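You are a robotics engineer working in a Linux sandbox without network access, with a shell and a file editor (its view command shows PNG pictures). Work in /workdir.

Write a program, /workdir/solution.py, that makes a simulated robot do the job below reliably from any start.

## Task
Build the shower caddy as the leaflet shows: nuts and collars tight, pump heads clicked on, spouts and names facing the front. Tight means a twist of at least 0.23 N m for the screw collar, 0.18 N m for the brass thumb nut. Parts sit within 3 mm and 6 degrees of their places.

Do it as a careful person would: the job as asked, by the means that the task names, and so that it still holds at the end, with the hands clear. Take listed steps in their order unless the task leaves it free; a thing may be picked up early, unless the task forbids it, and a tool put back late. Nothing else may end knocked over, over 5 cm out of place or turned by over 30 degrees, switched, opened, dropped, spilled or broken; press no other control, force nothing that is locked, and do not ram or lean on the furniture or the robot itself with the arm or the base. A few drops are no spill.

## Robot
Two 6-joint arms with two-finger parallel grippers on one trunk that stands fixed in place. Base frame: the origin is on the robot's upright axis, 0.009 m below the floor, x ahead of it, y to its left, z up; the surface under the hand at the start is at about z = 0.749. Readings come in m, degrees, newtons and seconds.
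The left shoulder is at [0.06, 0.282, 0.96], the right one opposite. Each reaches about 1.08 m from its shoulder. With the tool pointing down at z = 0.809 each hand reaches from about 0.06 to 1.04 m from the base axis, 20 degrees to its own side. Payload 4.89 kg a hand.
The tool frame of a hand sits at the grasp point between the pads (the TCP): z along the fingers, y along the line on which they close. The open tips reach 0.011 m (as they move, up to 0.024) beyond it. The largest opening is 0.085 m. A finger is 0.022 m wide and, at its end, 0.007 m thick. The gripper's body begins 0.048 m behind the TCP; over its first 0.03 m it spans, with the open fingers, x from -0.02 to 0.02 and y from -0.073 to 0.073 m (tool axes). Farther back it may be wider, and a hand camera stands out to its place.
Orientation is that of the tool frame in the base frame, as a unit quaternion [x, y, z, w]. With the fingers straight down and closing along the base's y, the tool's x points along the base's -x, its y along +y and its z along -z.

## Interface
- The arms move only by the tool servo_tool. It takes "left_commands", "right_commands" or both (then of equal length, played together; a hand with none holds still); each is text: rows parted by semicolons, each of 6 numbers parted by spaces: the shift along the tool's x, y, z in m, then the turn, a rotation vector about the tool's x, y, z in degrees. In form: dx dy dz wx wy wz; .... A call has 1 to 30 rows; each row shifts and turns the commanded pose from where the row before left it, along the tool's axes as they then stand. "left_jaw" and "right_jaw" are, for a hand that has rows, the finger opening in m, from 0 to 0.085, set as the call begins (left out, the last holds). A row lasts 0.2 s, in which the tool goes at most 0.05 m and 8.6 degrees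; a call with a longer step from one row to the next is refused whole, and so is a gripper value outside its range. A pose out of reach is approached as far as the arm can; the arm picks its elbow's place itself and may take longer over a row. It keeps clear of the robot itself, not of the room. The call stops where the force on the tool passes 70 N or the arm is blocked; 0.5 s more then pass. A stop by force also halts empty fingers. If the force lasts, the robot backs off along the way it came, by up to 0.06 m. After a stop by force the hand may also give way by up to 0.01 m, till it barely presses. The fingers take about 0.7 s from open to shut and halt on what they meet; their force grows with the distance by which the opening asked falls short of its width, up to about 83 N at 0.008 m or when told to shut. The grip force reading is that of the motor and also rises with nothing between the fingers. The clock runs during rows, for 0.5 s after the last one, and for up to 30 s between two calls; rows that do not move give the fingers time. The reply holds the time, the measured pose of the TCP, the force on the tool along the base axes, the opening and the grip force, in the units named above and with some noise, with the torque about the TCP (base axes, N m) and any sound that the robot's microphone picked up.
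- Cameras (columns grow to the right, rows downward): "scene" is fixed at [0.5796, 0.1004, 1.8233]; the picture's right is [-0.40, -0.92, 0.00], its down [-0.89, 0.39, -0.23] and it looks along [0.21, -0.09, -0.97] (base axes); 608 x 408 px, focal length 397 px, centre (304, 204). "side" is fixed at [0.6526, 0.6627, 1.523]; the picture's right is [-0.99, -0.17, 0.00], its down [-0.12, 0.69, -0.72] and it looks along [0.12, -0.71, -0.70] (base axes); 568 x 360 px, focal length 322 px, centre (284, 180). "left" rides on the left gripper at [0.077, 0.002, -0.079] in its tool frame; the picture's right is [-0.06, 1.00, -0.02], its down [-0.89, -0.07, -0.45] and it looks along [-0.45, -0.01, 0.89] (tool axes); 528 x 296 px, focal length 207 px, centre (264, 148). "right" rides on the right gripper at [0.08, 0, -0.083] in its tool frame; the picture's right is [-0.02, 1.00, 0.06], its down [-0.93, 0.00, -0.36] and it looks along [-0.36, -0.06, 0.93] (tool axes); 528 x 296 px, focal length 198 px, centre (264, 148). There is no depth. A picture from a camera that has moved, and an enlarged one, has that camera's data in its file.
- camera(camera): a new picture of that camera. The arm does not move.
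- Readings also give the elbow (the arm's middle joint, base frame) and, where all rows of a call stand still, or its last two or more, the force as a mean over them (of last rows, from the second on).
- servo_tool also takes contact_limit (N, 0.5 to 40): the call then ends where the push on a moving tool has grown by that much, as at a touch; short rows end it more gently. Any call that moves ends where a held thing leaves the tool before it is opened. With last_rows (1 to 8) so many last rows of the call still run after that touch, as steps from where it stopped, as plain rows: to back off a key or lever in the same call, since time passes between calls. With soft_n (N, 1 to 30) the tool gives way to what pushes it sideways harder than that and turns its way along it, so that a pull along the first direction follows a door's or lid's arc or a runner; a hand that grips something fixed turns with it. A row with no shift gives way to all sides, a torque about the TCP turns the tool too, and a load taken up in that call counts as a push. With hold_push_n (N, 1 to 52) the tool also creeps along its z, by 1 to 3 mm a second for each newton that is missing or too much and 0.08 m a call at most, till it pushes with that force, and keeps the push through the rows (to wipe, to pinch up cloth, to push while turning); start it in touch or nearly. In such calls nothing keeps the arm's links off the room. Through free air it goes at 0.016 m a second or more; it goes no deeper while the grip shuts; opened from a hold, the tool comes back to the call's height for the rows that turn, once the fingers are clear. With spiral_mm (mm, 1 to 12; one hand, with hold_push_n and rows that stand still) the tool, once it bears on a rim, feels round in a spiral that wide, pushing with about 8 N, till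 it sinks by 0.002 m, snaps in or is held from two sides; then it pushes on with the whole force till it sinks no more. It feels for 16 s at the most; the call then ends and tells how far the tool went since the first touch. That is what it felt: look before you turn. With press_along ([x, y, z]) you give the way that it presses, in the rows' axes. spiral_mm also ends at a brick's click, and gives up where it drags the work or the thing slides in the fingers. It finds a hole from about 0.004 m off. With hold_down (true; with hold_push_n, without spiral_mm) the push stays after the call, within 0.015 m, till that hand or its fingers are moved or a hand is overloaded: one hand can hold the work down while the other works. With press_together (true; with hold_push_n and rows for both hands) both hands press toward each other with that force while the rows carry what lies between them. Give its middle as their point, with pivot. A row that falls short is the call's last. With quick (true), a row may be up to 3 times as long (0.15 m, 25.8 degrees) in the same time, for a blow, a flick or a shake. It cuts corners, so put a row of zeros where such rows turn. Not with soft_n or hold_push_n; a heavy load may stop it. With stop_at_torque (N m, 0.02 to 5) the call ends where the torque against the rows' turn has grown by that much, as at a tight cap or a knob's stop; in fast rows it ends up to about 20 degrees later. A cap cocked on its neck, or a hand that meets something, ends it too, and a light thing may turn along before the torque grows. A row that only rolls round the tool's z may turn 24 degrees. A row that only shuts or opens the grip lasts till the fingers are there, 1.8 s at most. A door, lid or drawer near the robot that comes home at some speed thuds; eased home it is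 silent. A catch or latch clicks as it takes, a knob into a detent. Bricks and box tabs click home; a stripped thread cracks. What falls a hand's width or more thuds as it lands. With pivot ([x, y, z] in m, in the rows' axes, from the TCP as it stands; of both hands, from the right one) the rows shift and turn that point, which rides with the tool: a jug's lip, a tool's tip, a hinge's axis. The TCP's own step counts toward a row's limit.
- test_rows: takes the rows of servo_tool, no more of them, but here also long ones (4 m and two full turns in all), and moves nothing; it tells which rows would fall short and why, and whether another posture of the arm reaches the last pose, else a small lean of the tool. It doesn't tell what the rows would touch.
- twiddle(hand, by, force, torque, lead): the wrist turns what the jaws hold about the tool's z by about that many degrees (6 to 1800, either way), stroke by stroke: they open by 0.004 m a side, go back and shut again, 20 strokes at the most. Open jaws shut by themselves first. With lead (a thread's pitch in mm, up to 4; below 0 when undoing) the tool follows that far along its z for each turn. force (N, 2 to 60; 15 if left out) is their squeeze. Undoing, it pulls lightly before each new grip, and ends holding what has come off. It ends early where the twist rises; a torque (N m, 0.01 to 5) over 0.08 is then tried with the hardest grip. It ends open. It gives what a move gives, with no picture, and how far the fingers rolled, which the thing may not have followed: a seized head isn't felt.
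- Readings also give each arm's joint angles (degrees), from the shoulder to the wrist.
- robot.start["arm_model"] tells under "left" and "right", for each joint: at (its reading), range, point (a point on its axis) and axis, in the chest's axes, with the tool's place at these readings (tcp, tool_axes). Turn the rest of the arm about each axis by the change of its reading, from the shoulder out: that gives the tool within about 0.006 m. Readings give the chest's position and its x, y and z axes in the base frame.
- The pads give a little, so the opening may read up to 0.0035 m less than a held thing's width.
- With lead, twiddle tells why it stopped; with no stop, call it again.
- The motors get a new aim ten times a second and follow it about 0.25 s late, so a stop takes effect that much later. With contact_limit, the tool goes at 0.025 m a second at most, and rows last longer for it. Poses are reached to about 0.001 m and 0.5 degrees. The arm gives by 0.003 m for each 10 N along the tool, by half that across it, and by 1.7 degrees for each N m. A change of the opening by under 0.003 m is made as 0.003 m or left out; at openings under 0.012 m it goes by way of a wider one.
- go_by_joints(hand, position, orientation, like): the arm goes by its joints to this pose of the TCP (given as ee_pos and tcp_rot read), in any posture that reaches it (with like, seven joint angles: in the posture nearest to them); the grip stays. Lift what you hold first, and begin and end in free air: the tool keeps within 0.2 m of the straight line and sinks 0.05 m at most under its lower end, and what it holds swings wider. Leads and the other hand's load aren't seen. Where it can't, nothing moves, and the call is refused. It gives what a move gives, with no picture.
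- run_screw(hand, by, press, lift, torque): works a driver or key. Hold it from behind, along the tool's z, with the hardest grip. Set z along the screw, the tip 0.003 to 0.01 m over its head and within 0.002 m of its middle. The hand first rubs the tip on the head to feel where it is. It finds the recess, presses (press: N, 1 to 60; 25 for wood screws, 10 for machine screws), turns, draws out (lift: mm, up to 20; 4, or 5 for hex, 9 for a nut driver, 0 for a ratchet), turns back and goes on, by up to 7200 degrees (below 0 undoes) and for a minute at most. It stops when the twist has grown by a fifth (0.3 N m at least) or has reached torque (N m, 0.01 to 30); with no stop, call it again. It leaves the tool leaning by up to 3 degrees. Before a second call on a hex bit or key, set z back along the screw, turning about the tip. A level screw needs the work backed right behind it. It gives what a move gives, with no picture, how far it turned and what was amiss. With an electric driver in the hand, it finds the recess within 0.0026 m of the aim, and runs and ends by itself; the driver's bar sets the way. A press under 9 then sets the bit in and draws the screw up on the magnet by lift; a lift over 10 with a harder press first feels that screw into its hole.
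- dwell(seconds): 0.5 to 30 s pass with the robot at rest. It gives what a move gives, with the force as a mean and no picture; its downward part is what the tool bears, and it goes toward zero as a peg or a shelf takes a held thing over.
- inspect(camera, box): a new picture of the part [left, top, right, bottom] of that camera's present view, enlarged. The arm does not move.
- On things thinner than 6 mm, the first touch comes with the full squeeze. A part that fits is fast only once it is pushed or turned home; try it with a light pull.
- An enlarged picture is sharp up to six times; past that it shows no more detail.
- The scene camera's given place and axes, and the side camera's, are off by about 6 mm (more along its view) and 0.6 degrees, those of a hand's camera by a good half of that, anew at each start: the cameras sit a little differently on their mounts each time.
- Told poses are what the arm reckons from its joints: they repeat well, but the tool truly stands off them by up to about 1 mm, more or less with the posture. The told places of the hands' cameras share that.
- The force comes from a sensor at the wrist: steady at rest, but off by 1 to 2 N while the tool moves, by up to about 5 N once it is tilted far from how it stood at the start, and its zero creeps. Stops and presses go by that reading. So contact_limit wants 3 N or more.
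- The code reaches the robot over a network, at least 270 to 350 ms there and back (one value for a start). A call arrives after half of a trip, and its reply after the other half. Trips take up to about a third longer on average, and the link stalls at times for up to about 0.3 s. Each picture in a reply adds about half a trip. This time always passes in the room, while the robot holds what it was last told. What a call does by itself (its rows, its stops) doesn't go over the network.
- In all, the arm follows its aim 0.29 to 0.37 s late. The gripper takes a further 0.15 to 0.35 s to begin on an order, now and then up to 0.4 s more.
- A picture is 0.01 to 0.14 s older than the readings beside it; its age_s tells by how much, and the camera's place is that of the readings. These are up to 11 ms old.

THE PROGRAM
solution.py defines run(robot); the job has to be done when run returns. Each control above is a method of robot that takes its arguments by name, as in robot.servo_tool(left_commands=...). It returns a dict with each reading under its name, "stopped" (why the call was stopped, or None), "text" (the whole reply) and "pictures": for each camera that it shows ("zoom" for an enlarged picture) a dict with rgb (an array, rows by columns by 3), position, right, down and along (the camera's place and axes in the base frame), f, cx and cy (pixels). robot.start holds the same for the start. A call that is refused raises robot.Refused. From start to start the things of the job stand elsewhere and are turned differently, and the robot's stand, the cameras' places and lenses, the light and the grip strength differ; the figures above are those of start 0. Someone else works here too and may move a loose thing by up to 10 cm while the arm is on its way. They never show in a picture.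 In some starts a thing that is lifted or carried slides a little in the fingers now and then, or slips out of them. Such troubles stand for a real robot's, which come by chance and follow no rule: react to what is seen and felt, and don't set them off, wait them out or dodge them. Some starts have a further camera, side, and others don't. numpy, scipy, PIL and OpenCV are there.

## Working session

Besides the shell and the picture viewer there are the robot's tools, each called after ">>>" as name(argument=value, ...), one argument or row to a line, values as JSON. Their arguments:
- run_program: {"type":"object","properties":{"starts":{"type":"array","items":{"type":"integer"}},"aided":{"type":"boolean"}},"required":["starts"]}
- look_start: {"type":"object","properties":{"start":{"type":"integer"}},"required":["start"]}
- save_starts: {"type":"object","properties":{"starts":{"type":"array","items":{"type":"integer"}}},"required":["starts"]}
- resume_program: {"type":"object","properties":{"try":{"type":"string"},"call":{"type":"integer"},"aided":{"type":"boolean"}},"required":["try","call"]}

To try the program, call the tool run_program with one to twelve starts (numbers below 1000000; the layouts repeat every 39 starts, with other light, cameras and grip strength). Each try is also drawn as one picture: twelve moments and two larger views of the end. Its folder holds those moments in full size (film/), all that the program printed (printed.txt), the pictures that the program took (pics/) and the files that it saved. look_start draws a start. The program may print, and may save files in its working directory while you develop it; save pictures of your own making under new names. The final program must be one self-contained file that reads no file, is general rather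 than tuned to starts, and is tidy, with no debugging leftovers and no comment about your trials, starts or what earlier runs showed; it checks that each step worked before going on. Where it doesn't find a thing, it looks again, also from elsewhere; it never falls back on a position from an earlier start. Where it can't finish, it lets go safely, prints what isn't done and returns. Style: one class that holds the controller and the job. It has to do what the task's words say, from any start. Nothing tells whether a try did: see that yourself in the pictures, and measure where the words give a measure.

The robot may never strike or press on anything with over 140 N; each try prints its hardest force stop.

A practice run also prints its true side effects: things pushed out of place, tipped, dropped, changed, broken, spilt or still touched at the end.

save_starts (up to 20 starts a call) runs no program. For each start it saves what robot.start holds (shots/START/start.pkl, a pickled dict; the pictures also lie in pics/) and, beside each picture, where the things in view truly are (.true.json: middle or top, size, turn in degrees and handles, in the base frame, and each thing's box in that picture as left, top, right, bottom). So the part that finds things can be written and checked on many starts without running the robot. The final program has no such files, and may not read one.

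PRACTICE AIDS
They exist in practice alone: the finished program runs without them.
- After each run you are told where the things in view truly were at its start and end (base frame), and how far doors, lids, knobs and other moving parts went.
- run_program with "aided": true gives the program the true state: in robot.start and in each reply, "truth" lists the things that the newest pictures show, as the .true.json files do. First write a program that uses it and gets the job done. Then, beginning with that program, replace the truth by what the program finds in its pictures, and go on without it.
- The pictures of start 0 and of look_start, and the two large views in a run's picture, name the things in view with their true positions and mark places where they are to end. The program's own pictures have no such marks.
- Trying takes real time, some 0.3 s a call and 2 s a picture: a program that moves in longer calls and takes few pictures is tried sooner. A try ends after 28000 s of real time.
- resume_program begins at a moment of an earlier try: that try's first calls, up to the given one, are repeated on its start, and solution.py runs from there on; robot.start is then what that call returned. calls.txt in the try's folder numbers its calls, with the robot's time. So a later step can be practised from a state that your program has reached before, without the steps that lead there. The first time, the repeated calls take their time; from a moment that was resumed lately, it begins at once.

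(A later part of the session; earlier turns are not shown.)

```bash
cd /workdir && sed -n 261,444p src/e_look.py; cat src/g_job.py
```

```text
        """Measures a thing from where the hand is and from beside that."""
        poses = self.vantages(hand, self.tool(hand), self.gap(hand))[::-1]
        self.fit(self.look_from(hand, poses, self.visible(thing), reach + 3)[::-1], thing, reach)

    def visible(self, thing):
        """The corners of a thing, less those that are sunk in a bottle or a rack."""
        low = 95 * self.scale if thing.name == "pump" and thing.pose[2, 2] > 0.9 else 0
        return apply(thing.pose, thing.corners[thing.corners[:, 2] >= low])

    def read_name(self, view, thing):
        """Turns a name plate's pose so that its lettering faces the front."""
        facing = np.sign(apply(inverse(thing.pose), view.pose[:3, 3])[1])
        face = np.mgrid[-21:21:0.25, :1, 11:23:0.5].T[:, 0] + 2 * facing * Y
        tones = np.log(sample(view.light, project(view, apply(thing.pose, self.scale * face))).sum(-1) + 0.003)
        strokes = ndimage.gaussian_filter(tones, (2, 1)) - ndimage.gaussian_filter(tones, (2, 10))
        if (abs(strokes).mean(1).max() > 0.06) != (facing < 0):
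            thing.pose = thing.pose @ about(Z, 180)
        thing.checked = True

    def map_floor(self, views):
        """Maps the table top, with the stands on it as low humps and the leaflet as a high one."""
        ground = np.dstack([np.moveaxis(np.indices(MAP_SIZE), 0, -1) * CELL + MAP_CORNER, np.full(MAP_SIZE, self.table)])
        bare = np.zeros(MAP_SIZE, np.uint8)
        for view in views:
            pixels = project(view, ground)
            bare |= sample(shade(view, "table"), pixels, cv2.INTER_NEAREST) & within(view, pixels)
        patches, _ = ndimage.label(narrowed(bare, 6))
        top = cv2.findNonZero((patches == 1 + np.bincount(patches.ravel())[1:].argmax()).astype(np.uint8))
        top = widened(fill(np.zeros(MAP_SIZE, np.uint8), [top[:, 0]], 1), 3)
        loose = fill(np.zeros(MAP_SIZE, np.uint8), [ground_plan(apply(thing.pose, thing.corners)) for thing in self.things
                                                    if thing.name not in ("plate", "name")], 1)
        unexplained = top & (1 - bare) & (1 - widened(loose, 8))
        self.floor = np.where(top, self.table, self.table - 50).astype(np.float32)
        self.floor[widened(narrowed(unexplained, 3), 3) > 0] = self.table + 11 * self.scale
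        self.floor[widened(narrowed(unexplained, 48), 68) & unexplained > 0] = self.table + 300

    def taken(self, thing, pose):
        """Whether a known thing, its through holes included, already fills the place."""
        core = apply(pose, thing.middle + 0.7 * (thing.corners - thing.middle))
        solids = [(other.shape[(other.shape[:, 8] > 0) | (other.shape[:, 4] > 0)], inverse(other.pose))
                  for other in self.others(thing) if other.name not in ("rack", "base")]
        return any(np.mean(distance(shape, apply(back, core)) < 1) > 0.15 for shape, back in solids)

    def missing(self):
        """New things for all of the kit that is not known, in groups that may be mistaken for each other."""
        groups = [[(name, None, 1)] for name in ("base", "plate", "tray", "rack")]
        groups += [[(name, colour, 1)] for name in ("bottle", "name") for colour in self.COLOURS]
        groups += [[("pump", None, 3)], [("head", None, 3), ("collar", None, 3)], [("nut", None, 2)]]
        groups = [[self.new_thing(name, colour) for name, colour, count in group
                   for _ in range(count - len(self.known(name, colour)))] for group in groups]
        return [group for group in groups if group]

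    def known(self, name, colour=None):
        return [thing for thing in self.things if thing.name == name and colour in (None, thing.colour)]

    def aim_at_fingers(self, hand, views):
        """Corrects a hand camera's place so that it sees the pads where they are."""
        pads = pad_edges(self.gap(hand))
        grain = cv2.GaussianBlur(sum(view.grain for view in views), (0, 0), 1.5)
        shifts = np.mgrid[-10:10.1:1, -10:10.1:0.8, -12:12.1:1].reshape(3, -1).T
        pixels = project(views[0], pads[::3, :3] - shifts[:, None], self.mount[hand])
        normals = edge_pixels(views[0], pads[::3], np.eye(4), self.mount[hand])[1]
        rough = moved(self.mount[hand], shifts[(sample(grain, pixels) * doubled(normals)).sum((1, 2)).argmax()])
        x = adjust([(view, pads) for view in views], lambda x: [(np.eye(4), moved(rough, x[:3], x[3:]))] * len(views),
                   (3, 3, 3, 0.3, 0.3, 0.3), (3, 2, 1.5, 1, 0.7))
        self.fix[hand] = inverse(self.mount[hand]) @ moved(rough, x[:3], x[3:])
        for view in views:
            view.pose = view.told @ self.fix[hand]

    def gauge(self, views):
        """Finds the base and, from where the hands' sight lines to it meet, the kit's size and the table's height."""
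        for view in views:
            guesses = []
            for self.scale in (0.94, 1.0, 1.06):
                base = self.new_thing("base")
                for pixel, reach in self.blobs(view, base):
                    score, pose = self.match(view, base, self.resting(base)[0], pixel, reach)
                    guesses += [(score, self.scale, base, pose @ about(Z, turn)) for turn in (0, 180)]
            fits = [(*self.settle([view], base, pose, 12, depth=20), scale, base)
                    for _, scale, base, pose in sorted(guesses, key=lambda guess: -guess[0])[:6]]
            clear, pose, self.scale, base = max(fits, key=lambda fit: fit[0], default=(0, None, 1.0, None))
            if clear > 0.4:
                break
        else:
            raise RuntimeError("the base is not to be seen")
        eye = view.pose[:3, 3]
        stretch = (self.table - eye[2]) / (pose[2, 3] - eye[2])
        self.scale *= stretch
        base, pose = self.new_thing("base"), moved(pose, (pose[:3, 3] - eye) * (stretch - 1))
        fits = [(view.pose[:3, 3], *self.settle([view], base, pose, 35, 2, 20)) for view in views]
        good = sorted(fits[1:], key=lambda fit: -fit[1])[:4]
        system = np.vstack([np.c_[np.eye(3), eye - seen[:3, 3]] for eye, _, seen in good])
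        *where, stretch = np.linalg.lstsq(system, np.concatenate([eye for eye, _, _ in good]), rcond=None)[0]
        self.scale, self.table = self.scale * stretch, where[2]
        base = self.new_thing("base")
        base.pose = frame(where, heading(good[0][2]) * Z)
        self.base, self.things = base, [base]
        eye, _, seen = fits[0]
        views[0].pose = moved(views[0].pose, where - (eye + (seen[:3, 3] - eye) * stretch))
        self.fix["scene"] = inverse(views[0].told) @ views[0].pose

    def calibrate(self, views, things):
        """Fits the cameras' places, the kit's size and the table's height to the pads and to these things."""
        cameras = list(self.fix)
        items = [(view, i, seen_edges(view, thing.shape, thing.pose, view.blockers + self.screens(thing, thing.pose), 6))
                 for view in views for i, thing in enumerate(things)]
        items = [item for item in items if len(item[2]) >= 12]
        items += [(view, None, pad_edges(self.gap(view.camera))) for view in views if view.camera in HANDS]

        def unpack(x):
            fixes = {camera: self.fix[camera] @ frame(part[:3], part[3:])
                     for camera, part in zip(cameras, x[2:20].reshape(3, 6))}
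            return fixes, [moved(thing.pose, (dx, dy, x[1]), turn * Z)
                           for thing, (dx, dy, turn) in zip(things, x[20:].reshape(-1, 3))]

        def place(x):
            fixes, poses = unpack(x)
            grow = np.diag([1 + x[0]] * 3 + [1])
            return [(view.tool if i is None else poses[i] @ grow, view.told @ fixes[view.camera]) for view, i, _ in items]

        sigmas = [0.02, 5] + [10] * 3 + [0.6] * 3 + ([2] * 3 + [0.3] * 3) * 2 + [3, 3, 1] * len(things)
        x = adjust([(view, found) for view, _, found in items], place, sigmas, (3, 2, 1.5, 1, 1))
        self.fix, poses = unpack(x)
        self.scale, self.table = self.scale * (1 + x[0]), self.table + x[1]
        for thing in self.things:
            vars(thing).update(vars(self.new_thing(thing.name, thing.colour)), pose=moved(thing.pose, x[1] * Z))
        for thing, pose in zip(things, poses):
            thing.pose = pose
        for view in views:
            view.pose = view.told @ self.fix[view.camera]

    def first_look(self):
        views = self.survey()
        for hand in HANDS:
            self.aim_at_fingers(hand, [view for view in views if view.camera == hand])
        self.gauge(views)
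        self.calibrate(views, self.things)
        for name in ("plate", "tray"):
            self.spot(views, [self.new_thing(name)])
        self.calibrate(views, self.things)
        for group in self.missing():
            if group[0].name in ("rack", "bottle"):
                self.spot(views, group)
        self.map_floor(views)
        for group in self.missing():
            self.spot(views, group)
        self.calibrate(views, [thing for thing in self.things if thing.name in ("base", "plate", "collar", "nut")])
        self.map_floor(views)
        if self.missing():
            self.review()

    def review(self):
        """Looks the table over again: forgets what is not where it was, and finds what is missing."""
        views = self.survey()
        self.find_caddy(views, self.base.pose[:3, 3])
        for thing in self.others(self.base):
            if not thing.seat:
                clear, _ = refine(views, thing, thing.pose, (2, 2, 0.3, 0.1, 0.1, 2),
                                  others=self.screens(thing, thing.pose))
                if clear < 0.4 or thing.astray:
                    self.things = self.others(thing)
        for group in self.missing():
            for thing in group:
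                thing.astray = thing.name != "rack"
            self.spot(views, group)
        for thing in [thing for thing in self.things if thing.astray]:
            self.examine(thing)

    def examine(self, thing):
        """Looks from near how a thing lies that has gone astray."""
        self.lost = apply(thing.pose, thing.middle)
        hand = "left" if self.lost[1] > 0 else "right"
        home = reachable(hand, frame(self.lost + (60 + thing.radius) * Z) @ about(Y, -10) @ DOWN)
        poses = self.vantages(hand, moved(home, max(20 - self.clearance(hand, 85, 12)(home), 0) * Z), 85)
        self.travel(hand, poses[0], 85)
        views = self.look_from(hand, poses, apply(thing.pose, thing.corners), 25)
        rough, self.things = thing.pose, self.others(thing)
        clear, pose = self.settle(views, thing, rough, depth=3, others=self.screens(thing, rough))
        fits = [Record(clear=clear + 0.02, pose=pose), *self.sightings(views[0], views, [thing])]
        best = max((fit for fit in fits if length(apply(fit.pose, thing.middle) - self.lost) < 20),
                   key=lambda fit: fit.clear, default=fits[0])
        if best.clear > 0.35:
            thing.pose = best.pose
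            self.things.append(thing)

    # ------------------------------------------------------------ bringing the base within reach

    def awkwardness(self, poses):
        """How hard it is to build on the base in each of these poses."""
        columns = apply(poses, self.scale * np.array([(x, ROW, 0) for x in COLUMNS]))[..., :2]
        left, right = (np.maximum(length(columns - (60, 420 * side)) - 880, 0).mean(-1) for side in HANDS.values())
        askew = abs(wrap(heading(poses) + 90))
        return 0.4 * left + 0.6 * right + np.where(askew > 45, 300, np.maximum(askew - 15, 0) / 2)

    def base_move(self):
        """A better pose for the base and the plan that gets it there, if the gain is worth the move."""
        base, charts = self.base, self.charts(self.base)
        headings = np.r_[-125:-54:7, heading(base.pose) + np.arange(-14, 15, 7)]
        x, y, turn = (grid.ravel() for grid in np.meshgrid(np.arange(660, 1000, 8), np.arange(-220, 221, 20), headings))
        goals = frame(np.c_[x, y, 0 * x + self.table], np.outer(turn, Z))
        gains = self.awkwardness(base.pose) - self.awkwardness(goals) - 0.1 * length((goals - base.pose)[:, :2, 3])
        goals = goals[np.argsort(-gains)[:np.sum(gains > 12)]]
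        sole = underside(base.shape[:1])
        goals = goals[self.free(charts[20], goals, sole[::7])]
        goals = goals[self.free(charts[20], goals, np.vstack([sole, sole + 22 * Y]))]
        picks = self.options(base, base.pose, charts, self.APPROACH)
        for goal in goals[np.unique(np.geomspace(1, len(goals), 80).astype(int) - 1)] if len(goals) else ():
            slides = self.free(charts[2], np.array(straight(base.pose, goal, 5, 2)), sole).all()
            places = self.options(base, goal, charts, self.APPROACH)
            plan = pair(picks, {key: place for key, place in places.items() if slides or place[1].hold.lifts})
            if plan:
                return goal, plan, slides
        return None

    def bring_base(self):
        """Slides or carries the base until it faces the robot and both hands can work on it."""
        for _ in range(4):
            move = self.base_move()
            if not move:
                return
            goal, plan, slides = move
            self.reach_for(self.base, plan)
            self.take(self.base, plan)
            if slides:
                self.lead(plan.hand, straight(self.tool(plan.hand), goal @ inverse(self.held.offset), 8, 2))
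            else:
                tall = relief(self.floor, self.others(self.base)) > self.table + 45
                spots = frame(np.mgrid[-200:1:20, -100:101:20, :1].reshape(3, -1).T + goal[:3, 3])
                room = CELL * ndimage.distance_transform_edt(~tall)[cells(spots[:, :3, 3])]
                spot = spots[np.argmax(np.minimum(room, self.base.radius + 20) - 0.1 * length((spots - goal)[:, :3, 3]))]
                ways = [spot @ about(Z, heading(pose)) for pose in (self.base.pose, goal)]
                for pose in (*ways * int(length(turn_between(*ways)) > 45), goal):
                    self.carry(moved(pose, 60 * Z))
                self.steer(plan.hand, moved(goal, 15 * Z) @ inverse(self.held.offset))
                self.feel(plan.hand, moved(goal, -10 * Z) @ inverse(self.held.offset), 25, 4)
            self.base.pose = goal
            self.let_go(plan.hand, 30)
            self.travel(plan.hand, reachable(plan.hand, moved(self.tool(plan.hand), 100 * Z)))
            self.locate(plan.hand, self.base, 14)

    # ------------------------------------------------------------ the steps

    def part_for(self, step):
        """The loose part for a step; like parts go to their seats in their order from left to right."""
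        loose = sorted((thing for thing in self.known(step.name, step.colour) if not thing.seat),
                       key=lambda thing: -thing.pose[1, 3])
        if not loose:
            raise RuntimeError(f"no {step.name} is to be seen")
        return loose

    def deliver(self, step):
        """Takes a loose part to its seat, by way of the table where one grip will not do."""
        ways = []
        for rank, thing in enumerate(self.part_for(step)):
            charts = self.charts(thing)
            picks = self.options(thing, thing.pose, charts, self.APPROACH)
            places = {key: way for key, way in self.options(thing, self.seat(step), charts, self.RELEASE).items()
                      if thing.name != "head" or way[1].hold is thing.kind.grips[0]}
            plan = pair(picks, places)
            cost = (plan.cost + 15 * rank if plan else 1000) - 1000 * thing.astray if picks else 2000
            ways.append((cost, thing, plan, picks, places, charts))
        _, thing, plan, picks, places, charts = min(ways, key=lambda way: way[0])
        if thing.name == "name" and not thing.checked and picks:
            looks = {key: pick for key, pick in picks.items() if pick[1].closing % 180 == 0 and pick[1].tilt < 20}
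            return self.read_name(self.reach_for(thing, pair(looks or picks, picks)), thing)
        stop, plan = (None, plan) if plan else self.stopover(thing, picks, places, charts)
        self.reach_for(thing, plan)
        self.take(thing, plan)
        if stop is None:
            self.insert(step)
        else:
            self.put_down(stop)

    def install(self, step):
        for _ in range(7):
            thing = next((thing for thing in self.things if thing.seat is step), None)
            if thing:
                break
            self.deliver(step)
        else:
            raise RuntimeError(f"the {step.name} does not get to its seat")
        if step.pitch and not thing.fast:
            self.screw(thing)
        elif step.sink and not thing.fast:
            self.click_on(thing)
        step.done = True

    def persist(self, action, *arguments):
        """Does something; after a mishap it frees the hands, looks again and tries anew. Returns whether it is done."""
        for attempt in range(self.TRIES):
            try:
                if attempt:
                    self.free_hands()
                if attempt and self.base:
                    self.review()
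                action(*arguments)
                return True
            except (RuntimeError, self.robot.Refused) as mishap:
                print(f"Mishap: {mishap}")
        return False

    def free_hands(self):
        """Puts back what a hand still holds and lifts the hands clear."""
        if self.held and self.held.origin is not None:
            origin, self.held.origin = self.held.origin, None
            self.put_down(origin)
        self.held = None
        for hand in HANDS:
            if self.tool(hand)[2, 3] < self.table + 260:
                self.let_go(hand, 30)

    def withdraw(self):
        self.free_hands()
        self.station_both(*self.PARK)

    def build(self):
        if self.persist(self.first_look) and self.persist(self.bring_base):
            all(self.persist(self.install, step) for step in self.steps)
        self.persist(self.withdraw)
        left = [" ".join(filter(None, (step.colour, step.name))) for step in self.steps if not step.done]
        print("Not done: " + ", ".join(left) if left else "The caddy is built.")


def run(robot):
    CaddyBuilder(robot).build()
```

```bash
cd /workdir && cat src/f_move.py
```

```text
    # ------------------------------------------------------------ moving

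    def play(self, steps, jaw=None, **options):
        """Sends each hand its steps, one for each row. Returns whether a stop that was asked for ended them."""
        count = max(map(len, steps.values()))
        for first in range(0, count, 30):
            call = dict(options)
            for hand, each in steps.items():
                part = np.array([*each, *[STILL] * (count - len(each))][first:first + 30])
                rows = np.c_[part[:, :3, 3] / 1000, turn_between(STILL, part)]
                call[f"{hand}_commands"] = "; ".join(" ".join(f"{value:.6f}" for value in row) for row in rows)
                if jaw is not None:
                    call[f"{hand}_jaw"] = float(np.clip(jaw, 0, 85)) / 1000
            self.note(self.robot.servo_tool(**call))
            stopped = self.reading["stopped"]
            if self.held and "left the tool" in (stopped or ""):
                self.dropped()
            if stopped and not set(options) - {"quick"}:
                raise RuntimeError(stopped)
            if stopped:
                return True
        return False

    def lead(self, hand, poses, rest=0, **options):
        """Leads a hand through the poses and lets it rest for some rows."""
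        return self.play({hand: steps_along([self.tool(hand), *poses]) + [STILL] * rest}, **options)

    def steer(self, hand, goal, **options):
        self.lead(hand, eased(self.tool(hand), goal), **options)

    def feel(self, hand, goal, force=5, step=2.0):
        """Moves slowly to a pose. Returns whether a touch ended the move."""
        return self.lead(hand, straight(self.tool(hand), goal, step), contact_limit=force)

    def jaws(self, hand, opening):
        self.play({hand: [STILL]}, opening)

    def clearance(self, hand, opening, margin):
        """A function that tells how far the hand, with what it holds, could sink from each of some poses."""
        held = self.held if self.held and self.held.hand == hand else None
        chart = widened(relief(self.floor, self.others(held and held.thing)), margin)
        points = np.vstack([skin(finger_shape(opening), 8), HAND_SKIN]
                           + ([apply(held.offset, underside(held.thing.shape))] if held else []))
        return lambda tools: np.minimum(headroom(chart, apply(tools, points)),
                                        headroom(chart, posture(hand, tools).underside))

    def vantages(self, hand, home, opening):
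        """Poses to look from: one beside the home pose, if there is room for that, and the home pose."""
        clearance, shares, choices = self.clearance(hand, opening, 8), np.linspace(0.2, 1, 9), []
        for shift in (60, -60, 40, -40):
            way = moved(home, np.outer(shift * shares, home[:3, 1]))
            rise = max(np.max((4 - clearance(way)) / shares), 0)
            pose = moved(way[-1], rise * Z)
            arm = posture(hand, pose)
            if rise < 50 and arm.span < FULL_SPAN + 6 and abs(arm.spin) < FULL_SPIN + 2:
                choices.append((rise - 0.7 * abs(shift) + 0.01 * arm.span, pose))
        return [pose for _, pose in sorted(choices, key=lambda choice: choice[0])[:1]] + [home]

    def path(self, hand, goal, opening):
        """Poses that take a hand, and what it holds, over all that is in the way and down to the goal."""
        start, clearance = self.tool(hand), self.clearance(hand, opening, 12)

        def room(tools):
            if self.held and self.held.hand == hand:
                return clearance(tools) - (30 if self.held.thing is self.base else 16)
            return np.minimum(clearance(tools) - 25, tools[:, 2, 3] - self.table - 170)

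        way = route(hand, start, goal, room)
        poses = eased(start, way[0])
        for a, b in zip(way, way[1:]):
            poses += straight(a, b, 48, 8.4)
        return poses + eased(way[-1], goal)

    def travel(self, hand, goal, jaw=None):
        """Takes a hand to a pose through free air, after the other hand has made way."""
        for other in HANDS:
            if other != hand and length((self.tool(other) - station(other, *self.PARK))[:3, 3]) > 30:
                self.lead(other, self.path(other, station(other, *self.PARK), self.gap(other)))
        self.lead(hand, self.path(hand, goal, max(jaw or 0, self.gap(hand))), jaw=jaw)

    def station_both(self, *place):
        paths = {hand: self.path(hand, station(hand, *place), 85) for hand in HANDS}
        self.play({hand: steps_along([self.tool(hand), *paths[hand]]) for hand in HANDS}, 85)

    def let_go(self, hand, rise):
        """Opens the fingers a little and lifts the hand."""
        self.held = None
        self.jaws(hand, self.gap(hand) + self.RELEASE + 1)
        self.steer(hand, moved(self.tool(hand), rise * Z))

    # ------------------------------------------------------------ planning

    def charts(self, *but):
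        chart = relief(self.floor, self.others(*but))
        return {margin: widened(chart, margin) for margin in (2, 5, 10, 20)}

    def options(self, thing, pose, charts, slack):
        """For a thing in this pose: the cheapest grasp and its cost, by hand and family."""
        if thing.name not in self.grasps:
            self.grasps[thing.name] = grasps(thing, self.scale)
        best = {}
        for width in {grasp.width for grasp in self.grasps[thing.name]}:
            group = [grasp for grasp in self.grasps[thing.name] if grasp.width == width]
            tools = self.off_table(pose @ np.array([grasp.pose for grasp in group]), width)
            for hand in HANDS:
                costs = strain(hand, tools, width + slack, charts, max(thing.kind.entry + 20, 40))
                for i in np.flatnonzero(np.isfinite(costs) & (abs(tools[:, 2, 1]) < 0.4)):
                    if costs[i] < best.get((hand, group[i].family), [np.inf])[0]:
                        best[hand, group[i].family] = (costs[i], group[i])
        return best

    def off_table(self, tools, width):
        """Tool poses raised as far as it takes for the pads to clear the table."""
        corners = np.array([(x, side * (width / 2 + 14), tip(width)) for x in (11, -11) for side in (1, -1)])
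        lowest = apply(tools, corners)[..., 2].min(-1)
        return moved(tools, np.multiply.outer(np.clip(self.table + 0.8 - lowest, 0, 6), Z))

    def free(self, chart, poses, points):
        """In which of the poses the points all lie over bare table."""
        return np.all(abs(chart[cells(apply(poses, points))] - self.table) < 1, axis=-1)

    def clearing(self, thing, near):
        """The nearest point at which the table has room for a thing."""
        spots = np.mgrid[620:900:20, -560:561:20, :1].reshape(3, -1).T
        bare = abs(relief(self.floor, self.others(thing)) - self.table) < 1
        lack = np.maximum(thing.radius + 35 - CELL * ndimage.distance_transform_edt(bare)[cells(spots)], 0)
        return spots[np.argmin(length(spots[:, :2] - near) + 100 * lack)]

    def stopover(self, thing, picks, places, charts):
        """A pose in which a thing can be put down to be taken anew, and the plan that gets it there."""
        poses = [thing.pose @ about(Z, 180)] if self.racked(thing, thing.pose) else []
        for rest in (rest for rest in self.resting(thing) if apply(rest, thing.corners)[:, 2].min() < self.table + 1):
            turns = np.arange(0, 360 / (thing.kind.sides if abs(rest[2, 2]) > 0.99 else 1), 30)
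            for y in (0, thing.pose[1, 3]) if not 0.2 < abs(rest[2, 2]) < 0.99 else ():
                poses += list(frame(self.clearing(thing, (700, y))) @ about(Z, turns) @ rest)
        stops = [(pose, self.options(thing, pose, charts, self.APPROACH)) for pose in poses]
        for _ in range(3):
            legs = [(pose, pair(picks, there), pair(there, places)) for pose, there in stops]
            ways = [(first.cost + second.cost - 40 * self.racked(thing, pose) - 50 * pose[2, 2], pose, first)
                    for pose, first, second in legs if first and second]
            if ways:
                return min(ways, key=lambda way: way[0])[1:]
            places = {key: way for _, there in stops if pair(there, places) for key, way in there.items()}
        raise RuntimeError(f"no hand can bring the {thing.name} to its seat")

    # ------------------------------------------------------------ taking and placing

    def hover(self, hand, home, opening, thing, reach):
        """Brings the open hand to a pose over a thing and measures the thing on arriving. Returns the last picture."""
        poses = self.vantages(hand, reachable(hand, home), opening)
        self.travel(hand, poses[0], opening)
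        views = self.look_from(hand, poses, self.visible(thing), reach + 3)
        self.fit(views, thing, reach)
        return views[0]

    def reach_for(self, thing, plan):
        home = moved(thing.pose @ plan.pick.pose, np.clip(thing.radius, 40, 135) * Z)
        return self.hover(plan.hand, home, plan.pick.width + self.APPROACH, thing, 14)

    def take(self, thing, plan):
        """Grips the thing that the hand hovers over."""
        hand, width = plan.hand, plan.pick.width
        goal = self.off_table(thing.pose @ plan.pick.pose, width)
        above = moved(goal, (self.tool(hand)[2, 3] - goal[2, 3]) * Z)
        self.lead(hand, straight(self.tool(hand), reachable(hand, above))
                  + eased(reachable(hand, above), moved(goal, 20 * Z)))
        if self.feel(hand, goal, 6, 4) and self.tool(hand)[2, 3] > goal[2, 3] + 2.5:
            raise RuntimeError(f"the fingers met something beside the {thing.name}")
        asked = width - np.clip(thing.kind.force / self.strength + 0.5, 4, 12)
        self.jaws(hand, asked)
        if not -4.5 < self.gap(hand) - width < 2.5 or self.gap(hand) < 1.5:
            raise RuntimeError(f"the {thing.name} is not between the fingers")
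        self.strength = self.reading[f"{hand}_gripper_force"] / np.clip(self.gap(hand) - asked, 3, 8)
        offset = inverse(self.tool(hand)) @ thing.pose
        nominal = inverse(plan.pick.pose)
        offset = moved(inverse(plan.place.pose), apply(offset - nominal, plan.pick.point) * (1, 0, 1))
        self.held = Record(thing=thing, hand=hand, offset=offset, point=plan.place.point, width=width,
                           origin=self.tool(hand) @ offset)

    def carry(self, pose):
        self.travel(self.held.hand, pose @ inverse(self.held.offset))
        self.held.thing.pose = self.in_hand()

    def in_hand(self):
        return self.tool(self.held.hand) @ self.held.offset

    def dropped(self):
        thing = self.held.thing
        self.lose(thing, self.in_hand())
        self.held = None
        raise RuntimeError(f"the {thing.name} has slipped out of the fingers")

    def check_grip(self, view):
        """Measures how the held thing sits in the fingers."""
        held, thing, tool = self.held, self.held.thing, self.tool(self.held.hand)
        give = min(self.gap(held.hand) / held.width, 1) if thing.name == "bottle" else 1
        squash = tool @ np.diag([1, give, 1, 1]) @ inverse(tool)
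        pose, closing = squash @ self.in_hand(), tool[:3, 1]
        axes = np.array([np.cross(closing, pose[:3, 2]), closing, pose[:3, 2]]).T
        pivot = apply(pose, held.point)
        clear, found = refine([view], thing, pose, (0.7, 0.4, 0.3, 0.2, 0.7, 1), axes, pivot)
        if clear < 0.7:
            swung = moved(pose, turn=np.outer(np.arange(-12, 13, 2), closing), pivot=pivot)
            _, guess = sweep(view, thing, swung, 8, axes[:, 0], view.blockers)
            slid = refine([view], thing, guess, (1, 1, 1, 0.3, 2, 3), axes, pivot)
            clear, found = slid if slid[0] > max(clear + 0.08, 0.5) else (clear, found)
        if clear > 0.3:
            held.offset = inverse(squash @ tool) @ found
        elif self.gap(held.hand) < held.width - 3.5:
            self.dropped()

    def put_down(self, pose):
        """Stands the held thing on the table, or back in its rack."""
        hand, thing = self.held.hand, self.held.thing
        entry = thing.kind.entry * self.scale if pose[2, 3] > self.table + 3 and pose[2, 2] > 0.9 else 0
        self.carry(moved(pose, (entry + 10) * Z))
        view = self.close_up(hand, apply(self.in_hand(), thing.corners), 15)
        self.check_grip(view)
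        if self.racked(thing, pose):
            _, pose = refine([view], self.new_thing("groove"), pose, (0.01, 1.5, 0.01, 0.01, 0.01, 1), pose[:3, :3],
                             others=[(thing.shape, self.in_hand())])
            if not self.seek(pose):
                return self.put_down(frame(self.clearing(thing, pose[:2, 3]) + self.table * Z, heading(pose) * Z))
        else:
            self.steer(hand, moved(pose, (entry + 4) * Z) @ inverse(self.held.offset))
            self.feel(hand, moved(pose, -Z) @ inverse(self.held.offset), 3)
        thing.pose, thing.astray = pose, pose[2, 2] < 0.99
        self.let_go(hand, 40)

    def line_up(self, step):
        """Carries the held thing over its seat and measures both there."""
        hand, thing, host = self.held.hand, self.held.thing, self.host(step)
        entry = thing.kind.entry * self.scale
        above = moved(self.seat(step), (entry + 10) * Z)
        poses = self.vantages(hand, above @ inverse(self.held.offset), self.gap(hand))
        self.travel(hand, poses[0])
        mouth = apply(moved(above, -32 * Z), thing.corners * (1, 1, 0))
        views = self.look_from(hand, poses, np.vstack([mouth, apply(above, thing.corners)]), 14)
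        self.check_grip(views[0])
        for view in views:
            view.blockers.append((thing.shape, view.tool @ self.held.offset))
        if within(views[0], project(views[0], mouth)).any():
            self.fit(views, host, 6)

    def lower(self, hand, goal, kind):
        """Lowers the held thing until it is borne, not just rubbed. Returns whether it is in its seat then."""
        target, push = moved(goal, -Z), kind.push
        for _ in range(5):
            before = self.tool(hand)[2, 3]
            self.feel(hand, target, push, 2 if kind.entry < 50 else 4)
            above = self.tool(hand)[2, 3] - goal[2, 3]
            if above < min(1.3 + kind.entry / 2, 5):
                return True
            if push > kind.push and before - self.tool(hand)[2, 3] < 1.5:
                break
            target, push = moved(self.tool(hand), -(above + 1) * Z), kind.push + 4
        return False

    def seek(self, seat):
        """Lowers the held thing into a seat. Where it catches, it is lifted and tried at the likeliest spot left.

        A spot is two shifts and the shift of the thing's ends by a turn, each in units of its play.
        """
        hand, thing, kind = self.held.hand, self.held.thing, self.held.thing.kind
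        goal, turns = seat @ inverse(self.held.offset), 2.4 * (kind.sides < ROUND and thing.name != "head")
        units = kind.play * np.array([1, 1, np.degrees(1 / thing.corners[:, 0].max())])
        spots = np.moveaxis(np.mgrid[-4:4.1:0.4, -4:4.1:0.4, -turns:turns + 0.1:0.4], 0, -1)
        chance = np.exp(-0.5 * length(spots / (1.5, 1.5, 1.0)) ** 2)
        self.steer(hand, moved(goal, (kind.entry * self.scale + 3) * Z))
        aim = goal
        for _ in range(10):
            if self.lower(hand, aim, kind):
                return True
            dx, dy, dz = (self.in_hand() - seat)[:3, 3]
            tried = (dx, dy, turn_between(goal, self.tool(hand))[2] * (turns > 0)) / units
            chance *= 1 - 0.9 * np.exp(-length(spots - tried) ** 4)
            dx, dy, turn = units * spots.reshape(-1, 3)[ndimage.gaussian_filter(chance, 1.3).argmax()]
            aim = moved(goal, (dx, dy, 0), turn * Z, seat[:3, 3])
            self.lead(hand, [moved(self.tool(hand), 2 * Z), moved(aim, (dz + 2) * Z)])
        return False

    def insert(self, step):
        """Sets the held thing into its seat, lets go and looks whether it is there."""
        hand, thing = self.held.hand, self.held.thing
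        for _ in range(3):
            self.line_up(step)
            if self.seek(self.seat(step)):
                break
        else:
            raise RuntimeError(f"the {thing.name} does not go in")
        thing.pose, thing.seat, thing.astray = self.seat(step), step, False
        if thing.name == "head" and self.press(hand):
            self.fasten(thing)
        self.let_go(hand, 40)
        self.confirm(hand, thing)

    def host(self, step):
        """The thing that guides a step's part into its seat."""
        place = apply(self.base.pose, self.scale * step.place)
        return min((thing for thing in self.known(step.host) if thing.seat or thing is self.base),
                   key=lambda thing: length(thing.pose[:2, 3] - place[:2]))

    def seat(self, step):
        """The pose in which a step's part is let go."""
        pose, host = self.base.pose @ frame(self.scale * step.place), self.host(step)
        if host is not self.base:
            pose[:3, 3] = apply(host.pose, self.scale * (step.place - host.seat.place))
        return pose

    def confirm(self, hand, thing):
        """Checks by sight that a thing sits where it is meant to; if not, it counts as loose again."""
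        meant, step = thing.pose, thing.seat
        try:
            self.locate(hand, thing, 5)
            off = apply(thing.pose, thing.middle) - apply(meant, thing.middle)
            turn = turn_between(meant, thing.pose) * (1, 1, thing.kind.sides < ROUND)
            if length(off * (1, 1, 0.6)) > 3 or length(turn) > 4.5:
                raise RuntimeError(f"the {thing.name} sits askew")
        except RuntimeError:
            thing.seat, thing.astray = (step, False) if thing.fast else (None, True)
            self.lost = apply(meant, thing.middle)
            raise

    # ------------------------------------------------------------ screwing and pressing

    def fast_pose(self, thing):
        """Where a seated thing is once it is screwed or pressed home."""
        return moved(self.seat(thing.seat), -thing.seat.sink * self.scale * Z)

    def fasten(self, thing):
        thing.pose, thing.fast = self.fast_pose(thing), True

    def stroke_plan(self, thing):
        """The hand, and the tool poses 10 degrees apart, of the handiest clockwise stroke round a thing."""
        charts, turns, choices = self.charts(thing), about(Z, -10 * np.arange(72)), []
        for grasp in self.grasps[thing.name]:
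            for hand in HANDS if grasp.closing == 0 and grasp.hold is thing.kind.grips[0] else ():
                tools = turns @ grasp.pose
                placed = self.fast_pose(thing) @ tools
                costs = strain(hand, placed, grasp.width + self.RELEASE, charts, 30)
                runs, count = ndimage.label(np.isfinite(costs))
                choices += [(np.mean(costs[runs == run]) + grasp.cost + 900 / np.sum(runs == run), hand, grasp,
                             tools[runs == run][:31]) for run in range(1, count + 1) if np.sum(runs == run) > 3]
        if not choices:
            raise RuntimeError(f"no hand can turn the {thing.name}")
        return min(choices, key=lambda choice: choice[0])[1:]

    def swing(self, hand, axis, angle, pace, sink=0.0):
        """Poses that take a hand clockwise round an upright axis."""
        shares = np.linspace(0, 1, int(abs(angle) / pace) + 2)[:, None]
        return list(moved(self.tool(hand), -sink * shares * Z, -angle * shares * Z, axis)[1:])

    def tighten(self, hand, axis, jaw, torque, angle):
        """Grips anew and turns bit by bit, by the angle at most. Returns whether the twist has passed the torque."""
        self.play({hand: [STILL] * 3}, self.gap(hand) + self.RELEASE)
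        slack, twists = self.twist(hand), [0.0]
        self.jaws(hand, jaw)
        for count in range(int(angle / 3)):
            self.lead(hand, self.swing(hand, axis, 3, 2))
            twists.append(self.twist(hand) - slack)
            if min(twists[-2:]) > torque + 0.07 or (twists[-1] > torque + 0.22 and twists[-2] > 0.1):
                return True
            if count > 3 and max(twists) < 0.05:
                break
        return False

    def screw(self, thing):
        """Runs a nut or collar down its thread stroke by stroke and tightens it."""
        step = thing.seat
        hand, grasp, arc = self.stroke_plan(thing)
        opening, span, pitch = grasp.width + self.RELEASE, 10 * (len(arc) - 1), step.pitch / 360
        facing = heading(self.base.pose) * Z
        self.hover(hand, frame(thing.pose[:3, 3] + 30 * Z, facing) @ arc[0], opening, thing, 5)
        axis = thing.pose[:3, 3]
        first, depth = frame(axis, facing) @ arc[0], axis[2] - self.fast_pose(thing)[2, 3]

        def swung():
            return (heading(first @ inverse(self.tool(hand))) + 20) % 360 - 20

        sunk, squeeze, firmness, tight = 0.0, np.clip(25 / self.strength, 3.5, 8), 26, False
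        self.steer(hand, moved(first, 12 * Z))
        self.feel(hand, first, 8, 4)
        for _ in range(int(1.7 * step.sink / pitch / span) + 3):
            stroke = moved(np.array(self.swing(hand, axis, span, 8.4 if grasp.tilt else 23, pitch * span)), -Z)
            snug = self.lead(hand, [self.tool(hand)] * 2 + list(stroke), jaw=grasp.width - squeeze,
                             stop_at_torque=0.12 + 0.006 * abs(grasp.tilt))
            squeeze = np.clip(squeeze * firmness / max(self.reading[f"{hand}_gripper_force"], 10), 3, 9)
            if snug and span - swung() > 30:
                before = swung()
                tight = self.tighten(hand, axis, grasp.width - squeeze, step.torque, min(span - before, 45))
                firmness *= 1.3 if swung() - before > 25 else 1
            if tight or firmness > 60:
                break
            sunk = min(sunk + pitch * swung(), depth)
            back = [self.tool(hand)] * 2 + self.swing(hand, axis, -swung(), 14 if grasp.tilt else 25)
            self.lead(hand, back + [moved(first, -sunk * Z)], jaw=opening, quick=True)
        self.let_go(hand, 30)
        thing.pose = moved(thing.pose, -(depth if tight else sunk) * Z)
        self.locate(hand, thing, 5)
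        self.follow_caddy(hand, axis)
        if not tight or thing.pose[2, 3] > self.fast_pose(thing)[2, 3] + 2.8:
            raise RuntimeError(f"the {thing.name} does not get tight")
        self.fasten(thing)

    def follow_caddy(self, hand, pivot):
        """Looks from higher up whether the caddy has turned along."""
        landmark = self.landmark()
        above = frame(apply(landmark.pose, landmark.middle) * (1, 1, 0) + (0, 0, self.table + 260))
        self.travel(hand, reachable(hand, above @ about(Y, -10) @ DOWN))
        self.find_caddy([self.close_up(hand, self.visible(landmark), 40)], pivot)

    def press(self, hand):
        """Presses straight down until something snaps, then eases off. Returns whether it snapped."""
        start, rest, snapped = self.tool(hand), self.force(hand)[2], False
        for _ in range(14):
            load, drift = self.force(hand)[2] - rest, (self.tool(hand) - start)[:3, 3]
            if snapped or load > 57 or drift[2] < -20:
                break
            shift = -drift * (1, 1, 0) - np.clip(0.3 * (60 - load), 3.5, 9) * Z
            self.lead(hand, straight(self.tool(hand), moved(self.tool(hand), shift), 4))
            snapped = "snap" in self.reading["text"]
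        for _ in range(6):
            load = self.force(hand)[2] - rest
            if load > 4:
                self.lead(hand, straight(self.tool(hand), moved(self.tool(hand), 0.42 * load * Z), 8))
        return snapped

    def click_on(self, thing):
        """Presses a head that stands on its stem down with the shut fingertips."""
        top = Record(name="head top", kind=HEAD_TOP, shape=thing.shape)
        choices = self.options(top, moved(thing.pose, -20 * Z), self.charts(thing, *self.known("pump")), 0)
        plan = pair(choices, choices)
        if not plan:
            raise RuntimeError("no hand can press the head")
        self.hover(plan.hand, moved(thing.pose @ plan.pick.pose, 25 * Z), 0, thing, 5)
        self.steer(plan.hand, moved(thing.pose @ plan.pick.pose, 6 * Z))
        self.feel(plan.hand, moved(thing.pose @ plan.pick.pose, -6 * Z), 4)
        snapped = self.press(plan.hand)
        self.steer(plan.hand, moved(self.tool(plan.hand), 30 * Z))
        if not snapped:
            raise RuntimeError("the head does not click on")
        self.fasten(thing)
        self.confirm(plan.hand, thing)
```

```bash
cd /workdir/dev && cat fl.py sim.py ld.py ed.py sum.py lg.sh ov.sh
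```

```text
# offline first look on saved runs: fl.py 018_7 ...  (writes /tmp/cN.pkl), compares with the truth
from ld import *
import multiprocessing as mp
def go(r):
    i=int(r.split('_')[1]); c0=state(r,'first'); c=CaddyBuilder(Record(start=start(i%39))); c.lens,c.mount,c.reading=c0.lens,c0.mount,c0.reading
    c.review=lambda:0; c.survey=lambda:first_views(r,c); t0=time.process_time(); c.first_look()
    pickle.dump({k:getattr(c,k) for k in ('scale','table','floor','things','base')},open('/tmp/c%d.pkl'%i,'wb'))
    ch=['%s@%.0f,%.0f(%.0f)'%(t.name,*t.pose[:2,3],d) for t in c.things for d in [min([length((t.pose-o.pose)[:3,3]) for o in c0.known(t.name,t.colour)]+[999])] if d>3]
    return '%s cpu%.0f s%.4f missing %s weak %s changed %s'%(r,time.process_time()-t0,c.scale,[t.name for g in c.missing() for t in g],['%s %.2f'%(t.name,t.clear) for t in c.things if getattr(t,'clear',1)<.56],ch)
if __name__=='__main__':
    for o in mp.Pool(2).imap(go,sys.argv[1:]): print(o,flush=True)
# kinematic dry run of the planner on a saved first look
from ld import *
import multiprocessing as mp
class Fake:
    class Refused(Exception): pass
    def __init__(s,c): s.c=c; s.t=0; s.out=[]
    def servo_tool(s,**k):
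        c=s.c; r=dict(c.reading,stopped=None,text='snap')
        for h in HANDS:
            if h+'_commands' not in k: continue
            rows=np.array([[float(x) for x in a.split()] for a in k[h+'_commands'].split(';')]); T=c.tool(h); q=3 if k.get('quick') else 1
            for a in rows:
                assert length(a[:3])<=.05*q and length(a[3:])<=max(8.6*q,24*(length(a[3:5])<1e-3)),(a,k.keys())
                T=T@frame(1000*a[:3],a[3:]); p=posture(h,T)
                if p.span>816 or abs(p.spin)>174: s.out.append('[span %.0f spin %.0f]'%(p.span,p.spin))
            r[h+'_ee_pos']=T[:3,3]/1000; r[h+'_tcp_rot']=Rotation.from_matrix(T[:3,:3]).as_quat()
            if h+'_jaw' in k: r[h+'_finger_gap']=k[h+'_jaw']
        s.t+=.85+.2*len(rows); return r
def load(f):
    c=CaddyBuilder(Record(start=start(0))); d=pickle.load(open(f,'rb'))
    for k in ('scale','table','floor','things','base'): setattr(c,k,d[k])
    for t in c.things: vars(t).update(vars(c.new_thing(t.name,t.colour)),pose=t.pose)
    return c
def dry(f):
    c=load(f); R=c.robot=Fake(c); o=R.out; t0=time.process_time(); rng=np.random.default_rng(len(f)+int(c.table*100))
    c.station_both(*c.PARK); import ld; ld.refine=lambda v,t,p,*a,**k:(1,p)
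    c.fit=c.check_grip=c.confirm=c.watch=lambda *a,**k:None
    c.close_up=lambda h,*a:Record(blockers=[],tool=c.tool(h),pose=c.tool(h)@c.mount[h],f=200,centre=np.array([264,148]),size=np.array([528,296]))
    def rn(v,t):
        t.checked=True
        if rng.random()<.5: t.pose=t.pose@about(Z,180); return True
    c.read_name=rn; tk=c.take
    def take(t,p):
        j=c.jaws; c.jaws=lambda h,w:j(h,p.pick.width); tk(t,p); c.jaws=j; c.strength=7; o.append('%s:%s%d(%.0f)'%(t.name[:3],p.hand[0],p.pick.tilt,p.cost))
    c.take=take
    def screw(t):
        h,g,arc=c.stroke_plan(t); o.append('~%s%d/%d'%(h[0],g.tilt,10*len(arc)-10)); c.fasten(t)
    c.screw=screw; b=lambda:'(%.0f,%.0f,%.0f)'%(*c.base.pose[:2,3],heading(c.base.pose))
    o.append(b())
    try: c.bring_base()
    except RuntimeError as e: o.append('!!'+str(e))
    o.append(b())
    for s in c.steps:
        try: c.install(s)
        except (RuntimeError,ValueError) as e: o.append('!!'+str(e)[:40])
    return '%s t%.0f cpu%.0f '%(re.findall(r'\d+',f)[-1],R.t,time.process_time()-t0)+' '.join(o)
if __name__=='__main__':
    for r in mp.Pool(2).imap(dry,sys.argv[1:]): print(r,flush=True)
import os; os.environ['OMP_NUM_THREADS']=os.environ['OPENBLAS_NUM_THREADS']='1'
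import json,glob,sys,re,pickle,time
sys.path.insert(0,'/workdir/dev')
_src=''.join(open(f).read() for f in sorted(glob.glob('/workdir/src/*.py'))); open('/tmp/all.py','w').write(_src); exec(compile(_src,'/tmp/all.py','exec')); cv2.setNumThreads(0)
from truth import truth,start
from mont import mont
np.set_printoptions(precision=2,suppress=True,linewidth=170)
def pic(f):
    j=json.load(open(f[:-3]+'json')); j['rgb']=cv2.imread(f)[...,::-1].copy(); return j
def stitched(fs):
    p=[pic(f) for f in fs]; a=[q['rgb'] for q in p]
    return dict(p[0],rgb=np.vstack([np.hstack(a[:2]),np.hstack(a[2:])]))
def toolpose(r,h): return frame(1000*np.array(r[h+'_ee_pos']),Rotation.from_quat(r[h+'_tcp_rot']).as_rotvec(degrees=True))
def mount(i,h): s=start(i); return inverse(toolpose(s,h))@camera_pose(s['pictures'][h])
def survey_pics(i):
    fs=sorted(glob.glob(f'/workdir/runs/012_start{i}/pics/*zoom.png'))
    return [(c,stitched(fs[4*k:4*k+4])) for k,c in enumerate(['left','right']*3+['scene'])]
def show(v,sets,k=1.,gam=.42):
    im=cv2.resize((255*v.light[...,::-1]**gam).clip(0,255).astype('u1'),None,fx=k,fy=k,interpolation=cv2.INTER_CUBIC)
    for P,c in zip(sets,itertools.cycle([(0,0,255),(0,255,0),(255,0,255),(0,255,255)])):
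        for u in project(v,P):
            if abs(u).max()<3000: cv2.circle(im,tuple(np.round(((u+.5)*k-.5)*16).astype(int)),10,c,-1,cv2.LINE_AA,4)
    return im
def rundir(r): return '/workdir/runs/'+r.replace('_','_start',1)
def zooms(r):
    d=rundir(r); ns=[int(l.split()[0]) for l in open(d+'/calls.txt') if 'inspect' in l]
    return dict(zip(ns,sorted(glob.glob(d+'/pics/*zoom.png'),key=lambda f:int(f.split('/')[-1].split('_')[0]))))
def state(r,tag):
    c=CaddyBuilder(Record(start=start(int(r.split('_')[1])%39))); d=rundir(r); c.floor=pickle.load(open(d+'/ov/first.pkl','rb'))['floor']
    vars(c).update(pickle.load(open(d+'/ov/%s.pkl'%('%04d'%tag if isinstance(tag,int) else tag),'rb')))
    for t in c.things: vars(t).update({k:v for k,v in vars(c.new_thing(t.name,t.colour)).items() if k not in ('pose','seat','checked','fast','astray') or not hasattr(t,k)})
    return c
def moment(r,n):
    """builder state and view of close-up call n"""
    c=state(r,n); p=pic(zooms(r)[n]); h=min(HANDS,key=lambda h:length(c.tool(h)[:3,3]-camera_pose(p)[:3,3]))
    return c,c.develop(h,p)
def events(r,pat): return [(int(m[0]),m[1]) for m in re.findall(r'#(\d+) (%s.*)'%pat,open(rundir(r)+'/log.txt').read())]
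def over(v,items,k=1.5,txt=''):
    im=show(v,[apply(P,seen_edges(v,t.shape,P,v.blockers+o,5)[:,:3]) for t,P,o in items],k); cv2.putText(im,txt,(4,20),0,.7,(0,255,255),2); return im
def first_views(r,c):
    fs=list(zooms(r).values())[:28]; ps=[(cam,stitched(fs[4*k:4*k+4])) for k,cam in enumerate(['left','right']*3+['scene'])]
    return [c.develop(*p) for p in ps[-1:]+ps[:-1]]
import glob
def sub(a,b):
    fs=[f for f in sorted(glob.glob('/workdir/src/*.py')) if a in open(f).read()]
    assert len(fs)==1 and open(fs[0]).read().count(a)==1,('matches',fs,a[:80])
    s=open(fs[0]).read(); open(fs[0],'w').write(s.replace(a,b))
def method(name,new):
    """replace a def (any indent) by new text; empty text deletes it"""
    import re
    hits=[]
    for f in sorted(glob.glob('/workdir/src/*.py')):
        s=open(f).read()
        for m in re.finditer(r'^( {0,4})def %s\(.*\n(?:\n*\1 .*\n)*'%name,s,re.M): hits.append((f,s,m))
    assert len(hits)==1,(name,len(hits))
    f,s,m=hits[0]; new=new.strip('\n')
    open(f,'w').write(s[:m.start()]+new+'\n'+s[m.end():] if new else s[:m.start()].rstrip('\n')+'\n'+s[m.end():])
# one line per step of a run's log:  python3 dev/sum.py 016
import sys,re,glob
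for d in sorted(glob.glob('/workdir/runs/%s*'%sys.argv[1].replace('_','_start')),key=lambda d:int(d.split('start')[-1])):
    t=open(d+'/log.txt').read(); out=[]
    for i,p in enumerate(re.split(r'(?m)^(?=.*== STEP)',t)):
        m=re.search(r'STEP (\w+)',p); n=m[1][:3] if m else 'pre'
        hv=''.join(h[0]+x for h,x in re.findall(r'HOVER.* (left|right) tilt (\S+)',p))
        pk=[len(re.findall(r'   \. . 2 \[',a))+1 for a in re.findall(r'(?s) grip ((?:(?! grip ).)*?)SEEK',p)]
        sc=re.search(r'SCREW (.)\S+ tilt (\S+) arc (\d+)',p)
        out.append(n+':'+hv+(' p'+'+'.join(map(str,pk)) if pk and pk!=[1] else '')+(' ~%s%s/%sx%d'%(*sc.groups(),p.count('quick=')+1) if sc else '')+''.join(' [#%s %s]'%(a,re.sub(r"RuntimeError\(.|stopped in row \d+ |; the comm.*|.\)$",'',b)[:60]) for a,b in re.findall(r'#(\d+) !!! \w+ (.*)',p)))
    print(d.split('start')[-1],'|',', '.join(out),'|',t.strip().split('\n')[-1][:40].strip())
#!/bin/bash
# lg.sh 016_4 from to : log lines of these calls
awk -v a=$2 -v b=$3 '{n=substr($2,2)+0} n>=a && n<=b' /workdir/runs/${1/_/_start}/log.txt | sed 's/^ *[0-9.]* //; s/stopped in row/ST/; s/(\(left\|right\) hand): the \(force on the tool changed\|torque grew\).*//; s/   \. / /; s/  */ /g; s/\[ /[/g' | cut -c1-${4:-170}
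#!/bin/bash
# ov.sh cols scale run:n,n,n run:n ...
c=$1; s=$2; shift 2; fs=()
for a in "$@"; do r=${a%%:*}; IFS=, read -ra ns <<< "${a##*:}"; for n in "${ns[@]}"; do fs+=(/workdir/runs/${r/_/_start}/ov/$(printf %04d $n).jpg); done; done
rm -f /workdir/view/a.png; python3 /workdir/dev/mont.py /workdir/view/a.png $c $s "${fs[@]}"
```

```bash
cd /workdir/dev && (timeout 560 python3 fl.py 018_1 018_4 018_5 018_7 016_2 > /tmp/fl1.txt 2>&1 &  timeout 560 python3 fl.py 019_11 019_12 019_13 019_14 > /tmp/fl2.txt 2>&1; wait); cat /tmp/fl1.txt /tmp/fl2.txt
```

```text
018_1 cpu29 s0.9926 missing [] weak [] changed []
018_4 cpu31 s1.0029 missing [] weak [] changed ['nut@846,346(469)']
018_5 cpu29 s1.0793 missing [] weak [] changed []
018_7 cpu28 s0.9542 missing [] weak [] changed ['name@766,-211(8)', 'head@644,342(112)']
016_2 cpu26 s0.9597 missing [] weak ['name 0.53', 'name 0.53'] changed ['name@802,-186(7)']
019_11 cpu25 s1.0802 missing [] weak [] changed ['name@760,-312(724)', 'name@753,-234(999)']
019_12 cpu28 s0.9910 missing [] weak [] changed []
019_13 cpu31 s0.9408 missing [] weak ['name 0.44', 'name 0.46'] changed []
019_14 cpu29 s1.0115 missing [] weak [] changed []
```

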